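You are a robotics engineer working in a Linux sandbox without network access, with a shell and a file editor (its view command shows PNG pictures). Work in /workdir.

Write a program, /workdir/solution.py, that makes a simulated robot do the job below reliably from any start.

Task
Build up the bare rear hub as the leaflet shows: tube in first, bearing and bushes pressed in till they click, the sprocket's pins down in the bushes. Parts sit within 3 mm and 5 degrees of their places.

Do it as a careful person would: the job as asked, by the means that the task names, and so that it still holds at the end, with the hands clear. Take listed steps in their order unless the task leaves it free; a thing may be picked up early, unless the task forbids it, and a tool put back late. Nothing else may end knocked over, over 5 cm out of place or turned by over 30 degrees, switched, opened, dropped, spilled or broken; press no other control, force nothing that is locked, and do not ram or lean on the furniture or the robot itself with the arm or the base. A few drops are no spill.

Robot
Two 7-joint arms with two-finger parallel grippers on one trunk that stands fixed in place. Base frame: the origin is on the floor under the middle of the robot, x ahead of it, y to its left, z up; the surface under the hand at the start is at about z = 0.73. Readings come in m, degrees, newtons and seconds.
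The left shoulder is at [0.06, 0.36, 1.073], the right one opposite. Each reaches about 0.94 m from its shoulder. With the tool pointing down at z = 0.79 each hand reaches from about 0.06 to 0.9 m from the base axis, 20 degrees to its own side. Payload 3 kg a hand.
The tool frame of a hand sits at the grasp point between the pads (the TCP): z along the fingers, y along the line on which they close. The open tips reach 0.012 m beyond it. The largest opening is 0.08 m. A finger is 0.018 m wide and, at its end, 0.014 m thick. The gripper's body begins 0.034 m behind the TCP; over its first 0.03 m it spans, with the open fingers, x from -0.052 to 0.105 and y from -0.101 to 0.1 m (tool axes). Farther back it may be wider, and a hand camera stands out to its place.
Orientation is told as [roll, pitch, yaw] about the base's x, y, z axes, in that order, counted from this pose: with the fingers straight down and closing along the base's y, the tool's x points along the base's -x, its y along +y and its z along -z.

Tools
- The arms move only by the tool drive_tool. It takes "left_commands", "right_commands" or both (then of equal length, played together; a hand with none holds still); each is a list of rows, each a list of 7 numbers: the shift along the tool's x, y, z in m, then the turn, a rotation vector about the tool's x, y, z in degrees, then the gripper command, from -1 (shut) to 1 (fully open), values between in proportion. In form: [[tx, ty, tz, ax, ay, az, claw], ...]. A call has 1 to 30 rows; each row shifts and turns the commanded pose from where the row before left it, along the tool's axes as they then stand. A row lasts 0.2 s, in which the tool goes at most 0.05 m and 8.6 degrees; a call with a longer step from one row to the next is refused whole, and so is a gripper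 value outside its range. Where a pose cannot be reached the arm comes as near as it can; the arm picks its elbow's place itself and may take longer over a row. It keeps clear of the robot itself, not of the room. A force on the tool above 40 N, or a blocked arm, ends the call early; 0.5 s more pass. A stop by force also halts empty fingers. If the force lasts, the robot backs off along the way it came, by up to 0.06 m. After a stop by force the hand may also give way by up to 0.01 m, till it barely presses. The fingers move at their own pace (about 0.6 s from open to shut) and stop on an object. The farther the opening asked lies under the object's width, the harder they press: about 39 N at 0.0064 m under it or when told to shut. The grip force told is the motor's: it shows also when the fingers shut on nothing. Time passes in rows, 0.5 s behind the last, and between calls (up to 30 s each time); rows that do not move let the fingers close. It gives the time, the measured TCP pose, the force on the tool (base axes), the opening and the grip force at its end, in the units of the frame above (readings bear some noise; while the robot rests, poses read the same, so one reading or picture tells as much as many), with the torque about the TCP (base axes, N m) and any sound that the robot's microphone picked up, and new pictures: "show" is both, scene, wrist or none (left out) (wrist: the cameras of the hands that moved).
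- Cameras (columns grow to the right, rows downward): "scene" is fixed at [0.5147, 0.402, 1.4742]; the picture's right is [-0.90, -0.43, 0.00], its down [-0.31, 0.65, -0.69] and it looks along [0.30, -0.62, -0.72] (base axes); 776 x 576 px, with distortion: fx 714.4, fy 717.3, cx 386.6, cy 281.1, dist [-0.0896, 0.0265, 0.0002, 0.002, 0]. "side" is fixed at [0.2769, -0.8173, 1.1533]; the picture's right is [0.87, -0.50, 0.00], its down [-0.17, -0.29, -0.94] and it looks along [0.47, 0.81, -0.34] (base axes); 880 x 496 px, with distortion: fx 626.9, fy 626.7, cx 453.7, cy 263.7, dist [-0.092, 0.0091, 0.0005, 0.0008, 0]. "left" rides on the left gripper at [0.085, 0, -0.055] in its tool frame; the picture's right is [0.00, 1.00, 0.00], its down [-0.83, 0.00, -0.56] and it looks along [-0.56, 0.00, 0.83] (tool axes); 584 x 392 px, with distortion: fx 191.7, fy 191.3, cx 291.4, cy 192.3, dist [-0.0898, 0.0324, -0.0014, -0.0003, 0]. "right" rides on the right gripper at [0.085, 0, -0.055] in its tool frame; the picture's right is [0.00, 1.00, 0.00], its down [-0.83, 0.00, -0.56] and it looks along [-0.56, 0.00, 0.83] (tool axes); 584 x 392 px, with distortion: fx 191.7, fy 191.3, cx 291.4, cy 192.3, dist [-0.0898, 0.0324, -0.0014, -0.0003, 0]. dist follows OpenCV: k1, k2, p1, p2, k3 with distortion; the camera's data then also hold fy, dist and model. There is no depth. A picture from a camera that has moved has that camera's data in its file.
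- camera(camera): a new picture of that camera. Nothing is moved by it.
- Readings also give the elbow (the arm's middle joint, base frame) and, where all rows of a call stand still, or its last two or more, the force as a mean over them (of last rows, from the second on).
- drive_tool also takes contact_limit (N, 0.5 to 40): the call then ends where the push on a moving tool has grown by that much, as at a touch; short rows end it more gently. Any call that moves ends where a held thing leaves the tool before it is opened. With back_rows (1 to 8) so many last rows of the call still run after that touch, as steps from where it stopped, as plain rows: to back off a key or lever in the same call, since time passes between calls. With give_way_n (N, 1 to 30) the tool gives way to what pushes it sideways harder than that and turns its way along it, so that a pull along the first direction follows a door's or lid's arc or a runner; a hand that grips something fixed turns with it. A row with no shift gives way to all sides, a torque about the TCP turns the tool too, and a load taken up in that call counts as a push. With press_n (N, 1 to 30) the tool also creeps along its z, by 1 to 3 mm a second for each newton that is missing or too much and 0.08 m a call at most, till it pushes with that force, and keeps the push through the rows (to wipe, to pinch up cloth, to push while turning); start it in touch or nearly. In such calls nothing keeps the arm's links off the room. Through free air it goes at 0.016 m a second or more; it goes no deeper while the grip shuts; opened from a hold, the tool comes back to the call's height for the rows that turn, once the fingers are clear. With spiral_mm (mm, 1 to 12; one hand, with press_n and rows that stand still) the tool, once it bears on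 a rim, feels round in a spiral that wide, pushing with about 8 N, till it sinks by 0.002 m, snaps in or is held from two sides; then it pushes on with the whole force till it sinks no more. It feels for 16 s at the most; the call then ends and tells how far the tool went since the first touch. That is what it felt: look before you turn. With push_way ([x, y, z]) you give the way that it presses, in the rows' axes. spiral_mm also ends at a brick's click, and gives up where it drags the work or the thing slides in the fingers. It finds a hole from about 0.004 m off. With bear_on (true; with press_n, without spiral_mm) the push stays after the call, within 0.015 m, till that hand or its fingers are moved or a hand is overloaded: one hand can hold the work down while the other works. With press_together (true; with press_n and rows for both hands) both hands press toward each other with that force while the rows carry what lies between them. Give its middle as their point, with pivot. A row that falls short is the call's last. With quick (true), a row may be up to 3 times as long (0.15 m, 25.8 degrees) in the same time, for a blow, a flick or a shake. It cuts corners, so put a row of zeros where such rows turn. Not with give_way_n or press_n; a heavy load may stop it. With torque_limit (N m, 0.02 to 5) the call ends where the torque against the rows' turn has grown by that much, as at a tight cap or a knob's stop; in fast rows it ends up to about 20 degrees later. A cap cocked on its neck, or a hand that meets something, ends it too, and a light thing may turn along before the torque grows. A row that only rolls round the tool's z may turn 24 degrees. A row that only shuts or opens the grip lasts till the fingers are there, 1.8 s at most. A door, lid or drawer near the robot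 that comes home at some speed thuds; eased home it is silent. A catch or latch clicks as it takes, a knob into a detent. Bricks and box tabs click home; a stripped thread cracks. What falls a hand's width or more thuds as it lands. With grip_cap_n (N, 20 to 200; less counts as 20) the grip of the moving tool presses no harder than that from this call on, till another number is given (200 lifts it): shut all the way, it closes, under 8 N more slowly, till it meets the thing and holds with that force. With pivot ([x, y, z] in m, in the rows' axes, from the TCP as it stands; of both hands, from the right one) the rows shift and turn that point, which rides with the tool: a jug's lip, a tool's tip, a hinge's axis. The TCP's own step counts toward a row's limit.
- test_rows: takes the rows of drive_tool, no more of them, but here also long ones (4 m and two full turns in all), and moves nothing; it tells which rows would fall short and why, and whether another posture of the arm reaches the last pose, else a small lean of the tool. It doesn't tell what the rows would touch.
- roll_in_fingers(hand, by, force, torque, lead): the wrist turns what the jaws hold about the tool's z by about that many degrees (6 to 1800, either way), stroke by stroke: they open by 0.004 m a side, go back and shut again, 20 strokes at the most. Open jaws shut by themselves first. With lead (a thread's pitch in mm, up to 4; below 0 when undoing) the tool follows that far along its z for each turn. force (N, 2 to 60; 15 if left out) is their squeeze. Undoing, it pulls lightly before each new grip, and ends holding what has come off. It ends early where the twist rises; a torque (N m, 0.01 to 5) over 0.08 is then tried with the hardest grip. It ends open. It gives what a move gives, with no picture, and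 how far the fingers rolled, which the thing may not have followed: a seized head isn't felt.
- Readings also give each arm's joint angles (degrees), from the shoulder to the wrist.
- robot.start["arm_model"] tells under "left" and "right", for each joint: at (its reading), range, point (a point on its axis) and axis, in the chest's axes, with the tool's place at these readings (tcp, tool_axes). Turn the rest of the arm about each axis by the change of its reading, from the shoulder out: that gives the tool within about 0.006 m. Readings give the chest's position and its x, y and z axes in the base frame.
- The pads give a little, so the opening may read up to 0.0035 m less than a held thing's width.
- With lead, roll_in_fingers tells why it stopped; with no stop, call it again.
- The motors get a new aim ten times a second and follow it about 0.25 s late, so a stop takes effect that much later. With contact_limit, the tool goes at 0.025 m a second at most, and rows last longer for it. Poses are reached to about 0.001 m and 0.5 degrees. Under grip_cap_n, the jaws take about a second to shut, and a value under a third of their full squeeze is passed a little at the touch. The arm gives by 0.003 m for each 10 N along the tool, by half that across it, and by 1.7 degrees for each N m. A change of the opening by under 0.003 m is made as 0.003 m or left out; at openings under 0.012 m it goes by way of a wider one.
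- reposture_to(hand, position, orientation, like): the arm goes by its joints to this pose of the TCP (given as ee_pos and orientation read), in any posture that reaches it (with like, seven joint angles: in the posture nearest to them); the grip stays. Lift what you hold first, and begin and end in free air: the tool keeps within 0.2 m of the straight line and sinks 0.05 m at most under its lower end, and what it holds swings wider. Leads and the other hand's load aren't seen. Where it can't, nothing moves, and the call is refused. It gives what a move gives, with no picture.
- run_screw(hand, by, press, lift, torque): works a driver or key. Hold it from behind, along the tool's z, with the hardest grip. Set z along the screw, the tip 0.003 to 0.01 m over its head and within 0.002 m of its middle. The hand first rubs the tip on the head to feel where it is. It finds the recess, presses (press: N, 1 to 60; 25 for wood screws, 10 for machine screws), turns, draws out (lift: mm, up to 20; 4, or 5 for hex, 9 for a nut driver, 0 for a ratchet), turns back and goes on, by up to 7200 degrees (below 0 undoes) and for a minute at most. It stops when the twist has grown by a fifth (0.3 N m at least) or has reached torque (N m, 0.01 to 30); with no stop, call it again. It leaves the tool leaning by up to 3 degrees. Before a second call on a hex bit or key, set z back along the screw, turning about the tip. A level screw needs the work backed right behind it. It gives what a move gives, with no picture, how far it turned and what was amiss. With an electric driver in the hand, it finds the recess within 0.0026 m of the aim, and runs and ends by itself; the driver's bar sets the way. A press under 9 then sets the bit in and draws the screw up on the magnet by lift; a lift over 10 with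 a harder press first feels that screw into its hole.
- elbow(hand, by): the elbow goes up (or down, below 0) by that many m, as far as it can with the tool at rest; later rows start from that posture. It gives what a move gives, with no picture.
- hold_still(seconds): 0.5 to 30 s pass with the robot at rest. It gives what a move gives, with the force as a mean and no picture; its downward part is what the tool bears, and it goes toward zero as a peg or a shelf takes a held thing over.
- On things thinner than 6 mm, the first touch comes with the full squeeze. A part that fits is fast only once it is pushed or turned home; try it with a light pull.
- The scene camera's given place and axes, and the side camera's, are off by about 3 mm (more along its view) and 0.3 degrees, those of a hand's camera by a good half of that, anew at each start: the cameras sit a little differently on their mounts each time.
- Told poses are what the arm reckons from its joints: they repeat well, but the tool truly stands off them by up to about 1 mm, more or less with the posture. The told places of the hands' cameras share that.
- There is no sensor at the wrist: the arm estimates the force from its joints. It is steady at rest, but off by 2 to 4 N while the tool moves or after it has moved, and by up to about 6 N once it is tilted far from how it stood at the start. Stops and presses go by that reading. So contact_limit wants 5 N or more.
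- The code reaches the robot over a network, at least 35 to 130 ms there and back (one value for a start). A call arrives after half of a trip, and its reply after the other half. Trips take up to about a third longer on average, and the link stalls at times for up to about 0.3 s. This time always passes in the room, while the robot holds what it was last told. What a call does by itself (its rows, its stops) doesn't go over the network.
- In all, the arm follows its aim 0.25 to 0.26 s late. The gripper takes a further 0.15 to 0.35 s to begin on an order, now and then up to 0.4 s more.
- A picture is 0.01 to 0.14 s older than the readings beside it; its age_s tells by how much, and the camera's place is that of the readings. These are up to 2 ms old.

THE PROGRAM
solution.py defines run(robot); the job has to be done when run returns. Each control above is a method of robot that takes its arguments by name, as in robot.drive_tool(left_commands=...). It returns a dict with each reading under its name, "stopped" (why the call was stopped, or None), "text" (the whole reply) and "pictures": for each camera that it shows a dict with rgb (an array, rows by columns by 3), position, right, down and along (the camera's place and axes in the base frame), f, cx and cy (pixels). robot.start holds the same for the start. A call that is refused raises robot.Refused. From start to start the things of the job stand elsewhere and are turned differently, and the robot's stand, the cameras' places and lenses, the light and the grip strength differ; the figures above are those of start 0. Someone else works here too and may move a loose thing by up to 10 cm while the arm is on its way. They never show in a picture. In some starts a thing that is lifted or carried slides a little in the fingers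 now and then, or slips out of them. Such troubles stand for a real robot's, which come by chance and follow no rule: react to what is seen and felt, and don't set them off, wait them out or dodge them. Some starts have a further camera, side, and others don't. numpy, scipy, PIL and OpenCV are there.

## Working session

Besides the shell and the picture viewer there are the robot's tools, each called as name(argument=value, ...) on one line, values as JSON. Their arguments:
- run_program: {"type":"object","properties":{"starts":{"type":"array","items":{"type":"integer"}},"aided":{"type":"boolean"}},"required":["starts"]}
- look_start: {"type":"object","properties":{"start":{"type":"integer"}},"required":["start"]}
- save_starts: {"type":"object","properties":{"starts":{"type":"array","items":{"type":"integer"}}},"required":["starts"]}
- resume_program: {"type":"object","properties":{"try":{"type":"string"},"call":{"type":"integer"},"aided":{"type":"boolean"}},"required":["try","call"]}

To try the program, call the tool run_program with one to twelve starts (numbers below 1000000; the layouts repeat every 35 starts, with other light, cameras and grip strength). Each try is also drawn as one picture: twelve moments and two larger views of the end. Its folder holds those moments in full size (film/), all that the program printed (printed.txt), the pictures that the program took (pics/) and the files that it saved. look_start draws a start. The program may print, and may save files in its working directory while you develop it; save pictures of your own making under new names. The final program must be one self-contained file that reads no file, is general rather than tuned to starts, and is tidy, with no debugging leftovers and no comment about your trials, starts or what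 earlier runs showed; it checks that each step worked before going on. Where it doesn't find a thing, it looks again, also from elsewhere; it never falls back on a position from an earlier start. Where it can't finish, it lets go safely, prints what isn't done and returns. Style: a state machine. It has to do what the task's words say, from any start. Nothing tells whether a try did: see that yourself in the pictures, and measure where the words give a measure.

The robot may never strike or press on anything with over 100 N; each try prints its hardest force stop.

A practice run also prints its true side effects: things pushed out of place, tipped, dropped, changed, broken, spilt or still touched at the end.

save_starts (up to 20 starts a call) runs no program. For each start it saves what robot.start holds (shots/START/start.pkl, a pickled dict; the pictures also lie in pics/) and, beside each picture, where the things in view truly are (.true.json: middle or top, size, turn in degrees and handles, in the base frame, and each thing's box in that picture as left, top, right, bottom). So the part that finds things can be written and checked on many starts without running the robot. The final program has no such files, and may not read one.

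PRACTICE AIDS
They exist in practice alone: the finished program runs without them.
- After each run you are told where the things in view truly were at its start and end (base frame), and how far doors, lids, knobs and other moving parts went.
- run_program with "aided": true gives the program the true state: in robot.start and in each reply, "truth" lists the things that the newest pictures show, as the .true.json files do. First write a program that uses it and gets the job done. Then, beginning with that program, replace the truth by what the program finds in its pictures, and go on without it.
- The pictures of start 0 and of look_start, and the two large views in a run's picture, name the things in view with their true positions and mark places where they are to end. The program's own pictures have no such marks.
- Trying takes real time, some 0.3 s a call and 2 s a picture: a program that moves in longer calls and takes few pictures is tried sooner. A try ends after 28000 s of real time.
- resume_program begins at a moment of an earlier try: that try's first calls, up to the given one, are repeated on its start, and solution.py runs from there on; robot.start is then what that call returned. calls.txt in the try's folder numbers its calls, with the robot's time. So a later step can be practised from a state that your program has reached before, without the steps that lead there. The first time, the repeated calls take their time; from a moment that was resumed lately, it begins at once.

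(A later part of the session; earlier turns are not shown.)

run_program(starts=[265,266,267,268,269,270,271,272,273,274,275])

```text
start 265: the program ran to its end; ended at 474 s after 279 calls; force stops 0; side effects: none; picture: runs/034_start265/film.png
truly, at the start (base frame, m): bare rear hub middle [0.691, 0.091, 0.774], turned 31.0 degrees; black bearing spacer tube middle [0.73, 0.226, 0.751], turned -131.0 degrees; rear sprocket middle [0.517, -0.003, 0.749], turned -130.0 degrees; axle collar middle [0.667, -0.151, 0.742], turned -45.0 degrees; sealed wheel bearing middle [0.631, -0.045, 0.735], turned -135.0 degrees; rubber cush bush middle [0.733, -0.048, 0.744], turned 11.0 degrees; rubber cush bush middle [0.828, 0.238, 0.744], turned -123.0 degrees; rubber cush bush middle [0.858, 0.07, 0.744], turned 52.0 degrees; rubber cush bush middle [0.839, 0.008, 0.744], turned 120.0 degrees; collar block middle [0.605, -0.138, 0.737], turned -135.0 degrees
truly, at the end (base frame, m): bare rear hub middle [0.691, 0.092, 0.774], turned 26.0 degrees; black bearing spacer tube middle [0.691, 0.092, 0.79], turned 179.0 degrees; rear sprocket middle [0.691, 0.092, 0.801], turned -154.0 degrees; axle collar middle [0.69, 0.092, 0.825], turned -30.0 degrees; sealed wheel bearing middle [0.691, 0.092, 0.816], turned -170.0 degrees; rubber cush bush middle [0.728, 0.079, 0.784], turned 22.0 degrees; rubber cush bush middle [0.678, 0.054, 0.784], turned -53.0 degrees; rubber cush bush middle [0.653, 0.105, 0.784], turned -131.0 degrees; rubber cush bush middle [0.703, 0.13, 0.784], turned -135.0 degrees; collar block middle [0.605, -0.138, 0.737], turned -135.0 degrees
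The hub is built up.

start 266: the program ran to its end; ended at 590 s after 322 calls; force stops 0; side effects: none; picture: runs/034_start266/film.png
truly, at the start (base frame, m): bare rear hub middle [0.788, 0.029, 0.774], turned -85.0 degrees; black bearing spacer tube middle [0.734, 0.165, 0.751], turned -60.0 degrees; rear sprocket middle [0.583, -0.131, 0.749], turned -149.0 degrees; axle collar middle [0.837, -0.084, 0.742], turned -17.0 degrees; sealed wheel bearing middle [0.782, 0.34, 0.735], turned -45.0 degrees; rubber cush bush middle [0.609, 0.129, 0.744], turned 145.0 degrees; rubber cush bush middle [0.624, 0.046, 0.744], turned -173.0 degrees; rubber cush bush middle [0.564, 0.332, 0.744], turned 26.0 degrees; rubber cush bush middle [0.611, 0.233, 0.744], turned 126.0 degrees; collar block middle [0.775, -0.12, 0.737], turned -90.0 degrees
truly, at the end (base frame, m): bare rear hub middle [0.768, 0.058, 0.774], turned -85.0 degrees; black bearing spacer tube middle [0.768, 0.057, 0.79], turned -88.0 degrees; rear sprocket middle [0.767, 0.058, 0.801], turned -175.0 degrees; axle collar middle [0.767, 0.058, 0.825], turned 29.0 degrees; sealed wheel bearing middle [0.768, 0.058, 0.816], turned -105.0 degrees; rubber cush bush middle [0.737, 0.083, 0.784], turned -94.0 degrees; rubber cush bush middle [0.742, 0.027, 0.784], turned -158.0 degrees; rubber cush bush middle [0.798, 0.032, 0.784], turned -139.0 degrees; rubber cush bush middle [0.793, 0.088, 0.784], turned 117.0 degrees
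Setback: the bush is not where it was.
Setback: the right hand cannot take the collar.
Setback: the hub had to be drawn aside.
The hub is built up.

start 267: the program ran to its end; ended at 733 s after 386 calls; force stops 0; side effects: none; picture: runs/034_start267/film.png
truly, at the start (base frame, m): bare rear hub middle [0.759, -0.18, 0.774], turned -89.0 degrees; black bearing spacer tube middle [0.751, -0.05, 0.751], turned 152.0 degrees; rear sprocket middle [0.591, -0.192, 0.749], turned -93.0 degrees; axle collar middle [0.667, -0.396, 0.742], turned 148.0 degrees; sealed wheel bearing middle [0.776, 0.012, 0.735], turned 105.0 degrees; rubber cush bush middle [0.602, 0.113, 0.744], turned -10.0 degrees; rubber cush bush middle [0.674, -0.032, 0.744], turned 0.0 degrees; rubber cush bush middle [0.659, -0.329, 0.744], turned 167.0 degrees; rubber cush bush middle [0.797, 0.121, 0.744], turned 70.0 degrees
truly, at the end (base frame, m): bare rear hub middle [0.759, -0.184, 0.774], turned -90.0 degrees; black bearing spacer tube middle [0.758, -0.184, 0.79], turned 165.0 degrees; rear sprocket middle [0.758, -0.184, 0.801], turned -1.0 degrees; axle collar middle [0.758, -0.183, 0.825], turned -135.0 degrees; sealed wheel bearing middle [0.759, -0.184, 0.816], turned 73.0 degrees; rubber cush bush middle [0.73, -0.212, 0.784], turned -168.0 degrees; rubber cush bush middle [0.787, -0.212, 0.784], turned -61.0 degrees; rubber cush bush middle [0.787, -0.156, 0.784], turned 46.0 degrees; rubber cush bush middle [0.731, -0.155, 0.784], turned 15.0 degrees; blue plastic tray middle [0.76, 0.395, 0.745], turned -90.0 degrees
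Setback: the bush slipped out of the fingers.
Setback: the bush did not go in.
Setback: the bush did not go in.
Setback: the bush had to be set down.
Setback: the bush is not where it was.
Setback: the collar has shifted in the fingers.
The hub is built up.

start 268: the program ran to its end; ended at 434 s after 276 calls; force stops 0; side effects: none; picture: runs/034_start268/film.png
truly, at the start (base frame, m): bare rear hub middle [0.786, -0.011, 0.774], turned -95.0 degrees; black bearing spacer tube middle [0.588, 0.033, 0.751], turned 85.0 degrees; rear sprocket middle [0.619, -0.224, 0.749], turned 173.0 degrees; axle collar middle [0.703, 0.116, 0.742], turned -88.0 degrees; sealed wheel bearing middle [0.851, 0.214, 0.735], turned -162.0 degrees; rubber cush bush middle [0.627, 0.113, 0.744], turned -46.0 degrees; rubber cush bush middle [0.644, -0.105, 0.744], turned 169.0 degrees; rubber cush bush middle [0.757, 0.159, 0.744], turned 105.0 degrees; rubber cush bush middle [0.674, 0.184, 0.744], turned -35.0 degrees; collar block middle [0.775, -0.22, 0.737], turned -90.0 degrees
truly, at the end (base frame, m): bare rear hub middle [0.786, -0.012, 0.774], turned -94.0 degrees; black bearing spacer tube middle [0.786, -0.012, 0.79], turned 26.0 degrees; rear sprocket middle [0.786, -0.013, 0.801], turned 176.0 degrees; axle collar middle [0.786, -0.013, 0.825], turned 152.0 degrees; sealed wheel bearing middle [0.786, -0.012, 0.816], turned -176.0 degrees; rubber cush bush middle [0.76, 0.018, 0.784], turned -105.0 degrees; rubber cush bush middle [0.812, -0.042, 0.784], turned 139.0 degrees; rubber cush bush middle [0.755, -0.038, 0.784], turned 120.0 degrees; rubber cush bush middle [0.816, 0.014, 0.784], turned -64.0 degrees; blue plastic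 tray middle [0.76, 0.495, 0.745], turned -90.0 degrees
The hub is built up.

start 269: the program ran to its end; ended at 462 s after 284 calls; force stops 0; side effects: none; picture: runs/034_start269/film.png
truly, at the start (base frame, m): bare rear hub middle [0.767, -0.092, 0.774], turned 88.0 degrees; black bearing spacer tube middle [0.674, 0.116, 0.751], turned 22.0 degrees; rear sprocket middle [0.644, -0.281, 0.749], turned 64.0 degrees; axle collar middle [0.784, -0.202, 0.742], turned -65.0 degrees; sealed wheel bearing middle [0.642, 0.034, 0.735], turned 32.0 degrees; rubber cush bush middle [0.597, -0.046, 0.744], turned 161.0 degrees; rubber cush bush middle [0.757, 0.14, 0.744], turned 177.0 degrees; rubber cush bush middle [0.597, 0.098, 0.744], turned -126.0 degrees; rubber cush bush middle [0.657, -0.123, 0.744], turned 138.0 degrees; collar block middle [0.775, -0.27, 0.737], turned -90.0 degrees; blue plastic tray middle [0.76, 0.445, 0.745], turned -90.0 degrees
truly, at the end (base frame, m): bare rear hub middle [0.766, -0.092, 0.774], turned 88.0 degrees; black bearing spacer tube middle [0.766, -0.092, 0.79], turned -53.0 degrees; rear sprocket middle [0.767, -0.092, 0.801], turned 178.0 degrees; axle collar middle [0.767, -0.092, 0.825], turned 175.0 degrees; sealed wheel bearing middle [0.766, -0.092, 0.816], turned -27.0 degrees; rubber cush bush middle [0.793, -0.121, 0.784], turned 147.0 degrees; rubber cush bush middle [0.739, -0.062, 0.784], turned 132.0 degrees; rubber cush bush middle [0.795, -0.064, 0.784], turned -111.0 degrees; rubber cush bush middle [0.737, -0.119, 0.784], turned 18.0 degrees; blue plastic tray middle [0.76, 0.445, 0.745], turned -90.0 degrees
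The hub is built up.

start 270: the program ran to its end; ended at 869 s after 419 calls; force stops 0; side effects: none; picture: runs/034_start270/film.png
truly, at the start (base frame, m): bare rear hub middle [0.78, 0.05, 0.774], turned -90.0 degrees; black bearing spacer tube middle [0.661, 0.281, 0.751], turned 97.0 degrees; rear sprocket middle [0.589, -0.09, 0.749], turned 152.0 degrees; axle collar middle [0.774, -0.058, 0.742], turned -94.0 degrees; sealed wheel bearing middle [0.55, 0.211, 0.735], turned -3.0 degrees; rubber cush bush middle [0.565, 0.071, 0.744], turned -125.0 degrees; rubber cush bush middle [0.806, 0.182, 0.744], turned -63.0 degrees; rubber cush bush middle [0.694, 0.173, 0.744], turned -166.0 degrees; rubber cush bush middle [0.609, 0.12, 0.744], turned -62.0 degrees; collar block middle [0.775, -0.12, 0.737], turned -90.0 degrees
truly, at the end (base frame, m): bare rear hub middle [0.779, 0.05, 0.774], turned -90.0 degrees; black bearing spacer tube middle [0.779, 0.05, 0.79], turned 35.0 degrees; rear sprocket middle [0.778, 0.05, 0.801], turned 180.0 degrees; axle collar middle [0.779, 0.05, 0.825], turned 177.0 degrees; sealed wheel bearing middle [0.779, 0.05, 0.816], turned -112.0 degrees; rubber cush bush middle [0.75, 0.022, 0.784], turned -125.0 degrees; rubber cush bush middle [0.807, 0.078, 0.784], turned -63.0 degrees; rubber cush bush middle [0.807, 0.022, 0.784], turned -39.0 degrees; rubber cush bush middle [0.751, 0.079, 0.784], turned 73.0 degrees
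Setback: the bearing slipped out of the fingers.
Setback: the bush slipped out of the fingers.
Setback: the bush had to be shoved.
Setback: the bush had to be shoved.
Setback: the bush had to be set down.
Setback: the sprocket slipped out of the fingers.
The hub is built up.

start 271: the program ran to its end; ended at 480 s after 286 calls; force stops 0; side effects: none; picture: runs/034_start271/film.png
truly, at the start (base frame, m): bare rear hub middle [0.782, -0.101, 0.774], turned -91.0 degrees; black bearing spacer tube middle [0.708, 0.043, 0.751], turned -108.0 degrees; rear sprocket middle [0.599, -0.297, 0.749], turned 59.0 degrees; axle collar middle [0.753, 0.04, 0.742], turned -10.0 degrees; sealed wheel bearing middle [0.71, 0.108, 0.735], turned 54.0 degrees; rubber cush bush middle [0.58, -0.061, 0.744], turned 42.0 degrees; rubber cush bush middle [0.632, -0.091, 0.744], turned -49.0 degrees; rubber cush bush middle [0.805, 0.126, 0.744], turned -14.0 degrees; rubber cush bush middle [0.591, -0.144, 0.744], turned -2.0 degrees; collar block middle [0.775, -0.27, 0.737], turned -90.0 degrees
truly, at the end (base frame, m): bare rear hub middle [0.78, -0.101, 0.774], turned -91.0 degrees; black bearing spacer tube middle [0.78, -0.102, 0.79], turned -123.0 degrees; rear sprocket middle [0.78, -0.101, 0.801], turned 179.0 degrees; axle collar middle [0.78, -0.101, 0.825], turned 19.0 degrees; sealed wheel bearing middle [0.78, -0.101, 0.816], turned 25.0 degrees; rubber cush bush middle [0.809, -0.073, 0.784], turned 88.0 degrees; rubber cush bush middle [0.751, -0.129, 0.784], turned -153.0 degrees; rubber cush bush middle [0.752, -0.073, 0.784], turned -59.0 degrees; rubber cush bush middle [0.808, -0.13, 0.784], turned 3.0 degrees; blue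 plastic tray middle [0.76, 0.445, 0.745], turned -90.0 degrees
The hub is built up.

start 272: the program ran to its end; ended at 509 s after 300 calls; force stops 0; side effects: none; picture: runs/034_start272/film.png
truly, at the start (base frame, m): bare rear hub middle [0.784, -0.042, 0.774], turned -90.0 degrees; black bearing spacer tube middle [0.607, 0.066, 0.751], turned -83.0 degrees; rear sprocket middle [0.637, -0.256, 0.749], turned -95.0 degrees; axle collar middle [0.665, -0.094, 0.742], turned 0.0 degrees; sealed wheel bearing middle [0.766, 0.112, 0.735], turned 45.0 degrees; rubber cush bush middle [0.842, 0.135, 0.744], turned -51.0 degrees; rubber cush bush middle [0.801, -0.161, 0.744], turned -60.0 degrees; rubber cush bush middle [0.612, -0.116, 0.744], turned 122.0 degrees; rubber cush bush middle [0.635, 0.192, 0.744], turned 103.0 degrees; collar block middle [0.775, -0.22, 0.737], turned -90.0 degrees; blue plastic tray middle [0.76, 0.495, 0.745], turned -90.0 degrees; rear hub leaflet middle [0.984, -0.05, 0.863], turned -90.0 degrees
truly, at the end (base frame, m): bare rear hub middle [0.784, -0.042, 0.774], turned -90.0 degrees; black bearing spacer tube middle [0.784, -0.042, 0.79], turned -158.0 degrees; rear sprocket middle [0.783, -0.042, 0.801], turned 0.0 degrees; axle collar middle [0.784, -0.042, 0.825], turned 0.0 degrees; sealed wheel bearing middle [0.784, -0.042, 0.816], turned -28.0 degrees; rubber cush bush middle [0.756, -0.014, 0.784], turned -77.0 degrees; rubber cush bush middle [0.812, -0.071, 0.784], turned 165.0 degrees; rubber cush bush middle [0.755, -0.07, 0.784], turned -42.0 degrees; rubber cush bush middle [0.812, -0.014, 0.784], turned 103.0 degrees; blue plastic tray middle [0.76, 0.495, 0.745],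 turned -90.0 degrees
Setback: the bush is not where it was.
The hub is built up.

start 273: the program ran to its end; ended at 557 s after 317 calls; force stops 0; side effects: none; picture: runs/034_start273/film.png
truly, at the start (base frame, m): bare rear hub middle [0.787, -0.094, 0.774], turned -172.0 degrees; black bearing spacer tube middle [0.628, 0.19, 0.751], turned -147.0 degrees; rear sprocket middle [0.594, -0.31, 0.749], turned 85.0 degrees; axle collar middle [0.656, -0.137, 0.742], turned -118.0 degrees; sealed wheel bearing middle [0.82, 0.097, 0.735], turned 150.0 degrees; rubber cush bush middle [0.752, 0.143, 0.744], turned -29.0 degrees; rubber cush bush middle [0.618, -0.054, 0.744], turned 159.0 degrees; rubber cush bush middle [0.581, -0.191, 0.744], turned -61.0 degrees; rubber cush bush middle [0.765, 0.048, 0.744], turned -11.0 degrees; collar block middle [0.775, -0.27, 0.737], turned -90.0 degrees; blue plastic tray middle [0.76, 0.445, 0.745], turned -90.0 degrees
truly, at the end (base frame, m): bare rear hub middle [0.785, -0.093, 0.774], turned -172.0 degrees; black bearing spacer tube middle [0.785, -0.093, 0.79], turned -176.0 degrees; rear sprocket middle [0.785, -0.093, 0.801], turned -172.0 degrees; axle collar middle [0.785, -0.093, 0.825], turned -104.0 degrees; sealed wheel bearing middle [0.785, -0.093, 0.816], turned 106.0 degrees; rubber cush bush middle [0.753, -0.069, 0.784], turned -50.0 degrees; rubber cush bush middle [0.817, -0.117, 0.784], turned 143.0 degrees; rubber cush bush middle [0.761, -0.125, 0.784], turned -120.0 degrees; rubber cush bush middle [0.809, -0.061, 0.784], turned -11.0 degrees; blue plastic tray middle [0.76, 0.445, 0.745], turned -90.0 degrees
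Setback: the bearing slipped out of the fingers.
The hub is built up.

start 274: the program ran to its end; ended at 476 s after 291 calls; force stops 0; side effects: none; picture: runs/034_start274/film.png
truly, at the start (base frame, m): bare rear hub middle [0.789, -0.046, 0.774], turned -87.0 degrees; black bearing spacer tube middle [0.717, 0.066, 0.751], turned -79.0 degrees; rear sprocket middle [0.63, -0.232, 0.749], turned 108.0 degrees; axle collar middle [0.856, -0.176, 0.742], turned -166.0 degrees; sealed wheel bearing middle [0.666, 0.001, 0.735], turned -94.0 degrees; rubber cush bush middle [0.67, -0.075, 0.744], turned -102.0 degrees; rubber cush bush middle [0.718, 0.195, 0.744], turned -5.0 degrees; rubber cush bush middle [0.601, -0.053, 0.744], turned -106.0 degrees; rubber cush bush middle [0.801, 0.093, 0.744], turned 179.0 degrees; collar block middle [0.775, -0.22, 0.737], turned -90.0 degrees; blue plastic tray middle [0.76, 0.495, 0.745], turned -90.0 degrees; rear hub leaflet middle [0.984, -0.05, 0.863], turned -90.0 degrees
truly, at the end (base frame, m): bare rear hub middle [0.787, -0.045, 0.774], turned -87.0 degrees; black bearing spacer tube middle [0.788, -0.045, 0.79], turned -124.0 degrees; rear sprocket middle [0.788, -0.045, 0.801], turned -177.0 degrees; axle collar middle [0.787, -0.045, 0.825], turned -136.0 degrees; sealed wheel bearing middle [0.787, -0.045, 0.816], turned -139.0 degrees; rubber cush bush middle [0.814, -0.015, 0.784], turned -42.0 degrees; rubber cush bush middle [0.758, -0.018, 0.784], turned -36.0 degrees; rubber cush bush middle [0.761, -0.075, 0.784], turned 103.0 degrees; rubber cush bush middle [0.817, -0.072, 0.784], turned -121.0 degrees; blue plastic tray middle [0.76, 0.495, 0.745], turned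 -90.0 degrees
The hub is built up.

start 275: the program ran to its end; ended at 521 s after 306 calls; force stops 0; side effects: none; picture: runs/034_start275/film.png
truly, at the start (base frame, m): bare rear hub middle [0.686, -0.167, 0.774], turned 5.0 degrees; black bearing spacer tube middle [0.802, -0.21, 0.751], turned -1.0 degrees; rear sprocket middle [0.639, -0.344, 0.749], turned 10.0 degrees; axle collar middle [0.693, -0.002, 0.742], turned 3.0 degrees; sealed wheel bearing middle [0.586, 0.056, 0.735], turned 92.0 degrees; rubber cush bush middle [0.572, -0.013, 0.744], turned -45.0 degrees; rubber cush bush middle [0.644, 0.059, 0.744], turned -57.0 degrees; rubber cush bush middle [0.645, -0.057, 0.744], turned 90.0 degrees; rubber cush bush middle [0.821, 0.14, 0.744], turned 115.0 degrees; collar block middle [0.775, -0.32, 0.737], turned -90.0 degrees; blue plastic tray middle [0.76, 0.395, 0.745], turned -90.0 degrees
truly, at the end (base frame, m): bare rear hub middle [0.686, -0.167, 0.774], turned 5.0 degrees; black bearing spacer tube middle [0.686, -0.167, 0.79], turned -16.0 degrees; rear sprocket middle [0.685, -0.167, 0.801], turned 95.0 degrees; axle collar middle [0.686, -0.167, 0.825], turned 19.0 degrees; sealed wheel bearing middle [0.686, -0.167, 0.816], turned 114.0 degrees; rubber cush bush middle [0.712, -0.137, 0.784], turned -165.0 degrees; rubber cush bush middle [0.66, -0.198, 0.784], turned 152.0 degrees; rubber cush bush middle [0.716, -0.193, 0.784], turned 75.0 degrees; rubber cush bush middle [0.655, -0.141, 0.784], turned 41.0 degrees; blue plastic tray middle [0.76, 0.395, 0.745], turned -90.0 degrees
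Setback: the bearing is not where it was.
The hub is built up.
```

```bash
cd /workdir && cmp solution.py dev/final_v3.py && echo same && wc -l solution.py && python -m py_compile solution.py && echo compiles && ls runs | tail -5 && grep -nE "open\(|pickle|truth|imwrite|\.save\(" solution.py | head
```

```text
same
1742 solution.py
compiles
034_start271
034_start272
034_start273
034_start274
034_start275
```

```bash
cd /workdir && ls -d runs/*start275* && ls runs/*start275*/ && cat runs/*start275*/printed.txt | tail -30
```

```text
runs/034_start275
calls.txt
film
film.png
pics
printed.txt
solution.py
Setback: the bearing is not where it was.
The hub is built up.
```

View /workdir/runs/034_start275/film.png

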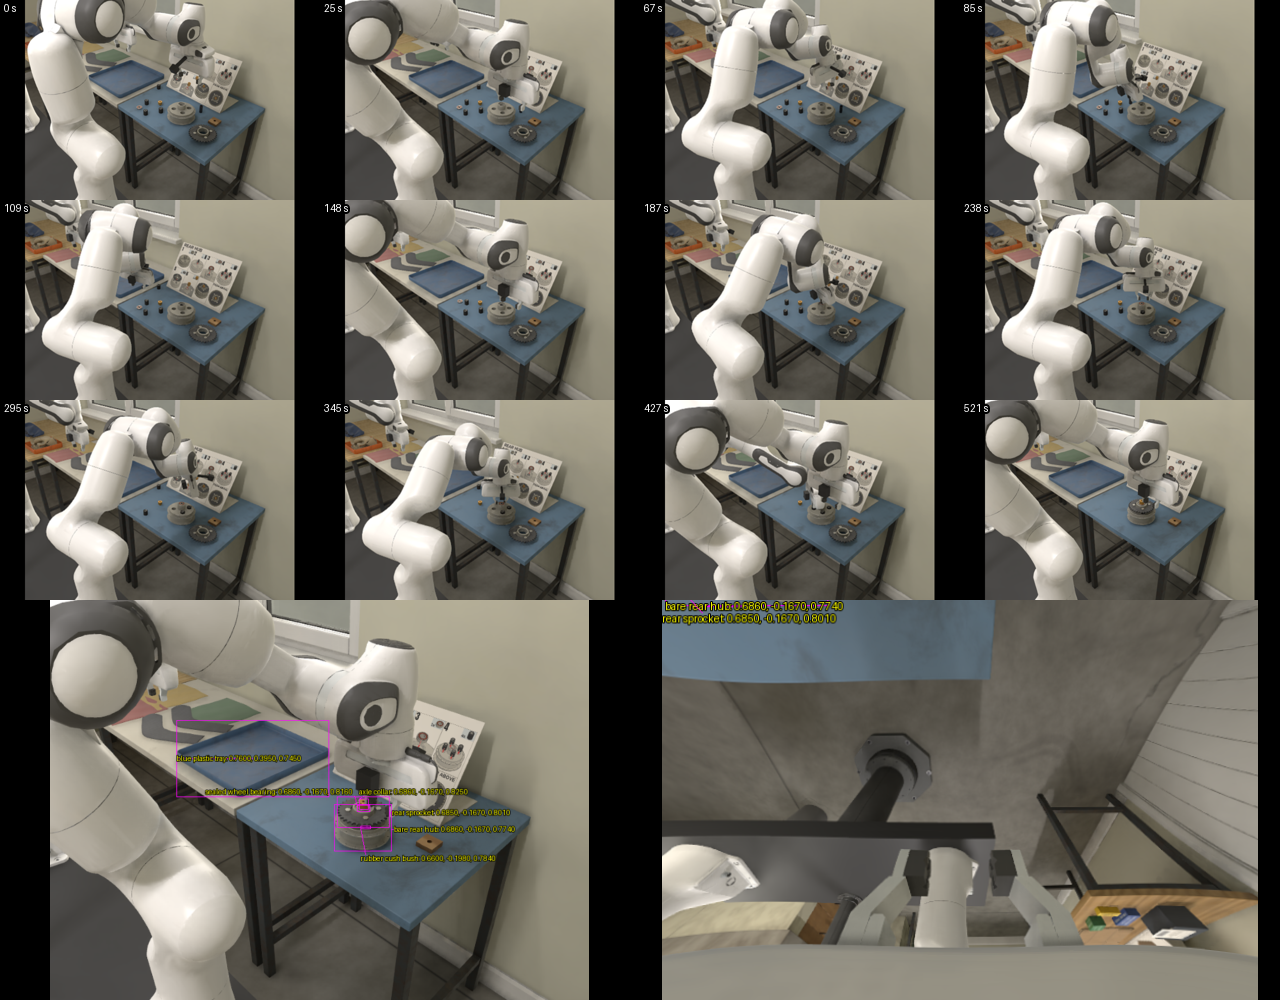

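```bash
cd /workdir && cmp solution.py runs/034_start275/solution.py && echo same_as_last_run; for s in $(seq 241 275); do d=$(ls -d runs/*_start$s | tail -1); cmp -s solution.py $d/solution.py && c=same || c=DIFF; echo "$s $c: $(tr '\n' '|' < $d/printed.txt)"; done
```

```text
same_as_last_run
241 same: The hub is built up.|
242 same: Setback: the bearing did not go in.|The hub is built up.|
243 same: The hub is built up.|
244 same: The hub is built up.|
245 same: Setback: the tube slipped out of the fingers.|Setback: the tube slipped out of the fingers.|Setback: the tube has shifted in the fingers.|Setback: the tube had to be set down.|Setback: the bearing slipped out of the fingers.|Setback: the bearing had to be set down.|The hub is built up.|
246 same: Setback: the hub is not where it was.|The hub is built up.|
247 same: The hub is built up.|
248 same: The hub is built up.|
249 same: Setback: the hub is not where it was.|The hub is built up.|
250 same: Setback: the hub is not where it was.|The hub is built up.|
251 same: Setback: the bush slipped out of the fingers.|Setback: the bush slipped out of the fingers.|The hub is built up.|
252 same: Setback: the bush is not where it was.|The hub is built up.|
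253 same: Setback: the bush is not where it was.|The hub is built up.|
254 same: Setback: the collar had to be set down.|Setback: the collar is out of reach.|The hub is built up.|
255 same: The hub is built up.|
256 same: The hub is built up.|
257 same: Setback: the tube slipped out of the fingers.|The hub is built up.|
258 same: Setback: the bearing had to be set down.|Setback: the fingers did not get hold of the bearing.|The hub is built up.|
259 same: The hub is built up.|
260 same: The hub is built up.|
261 same: The hub is built up.|
262 same: The hub is built up.|
263 same: Setback: the bush slipped out of the fingers.|Setback: the bush slipped out of the fingers.|Setback: the bush slipped out of the fingers.|Setback: the bush slipped out of the fingers.|Setback: the bush had to be set down.|The hub is built up.|
264 same: Setback: the tube slipped out of the fingers.|Setback: the tube had to be set down.|The hub is built up.|
265 same: The hub is built up.|
266 same: Setback: the bush is not where it was.|Setback: the right hand cannot take the collar.|Setback: the hub had to be drawn aside.|The hub is built up.|
267 same: Setback: the bush slipped out of the fingers.|Setback: the bush did not go in.|Setback: the bush did not go in.|Setback: the bush had to be set down.|Setback: the bush is not where it was.|Setback: the collar has shifted in the fingers.|The hub is built up.|
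268 same: The hub is built up.|
269 same: The hub is built up.|
270 same: Setback: the bearing slipped out of the fingers.|Setback: the bush slipped out of the fingers.|Setback: the bush had to be shoved.|Setback: the bush had to be shoved.|Setback: the bush had to be set down.|Setback: the sprocket slipped out of the fingers.|The hub is built up.|
271 same: The hub is built up.|
272 same: Setback: the bush is not where it was.|The hub is built up.|
273 same: Setback: the bearing slipped out of the fingers.|The hub is built up.|
274 same: The hub is built up.|
275 same: Setback: the bearing is not where it was.|The hub is built up.|
```

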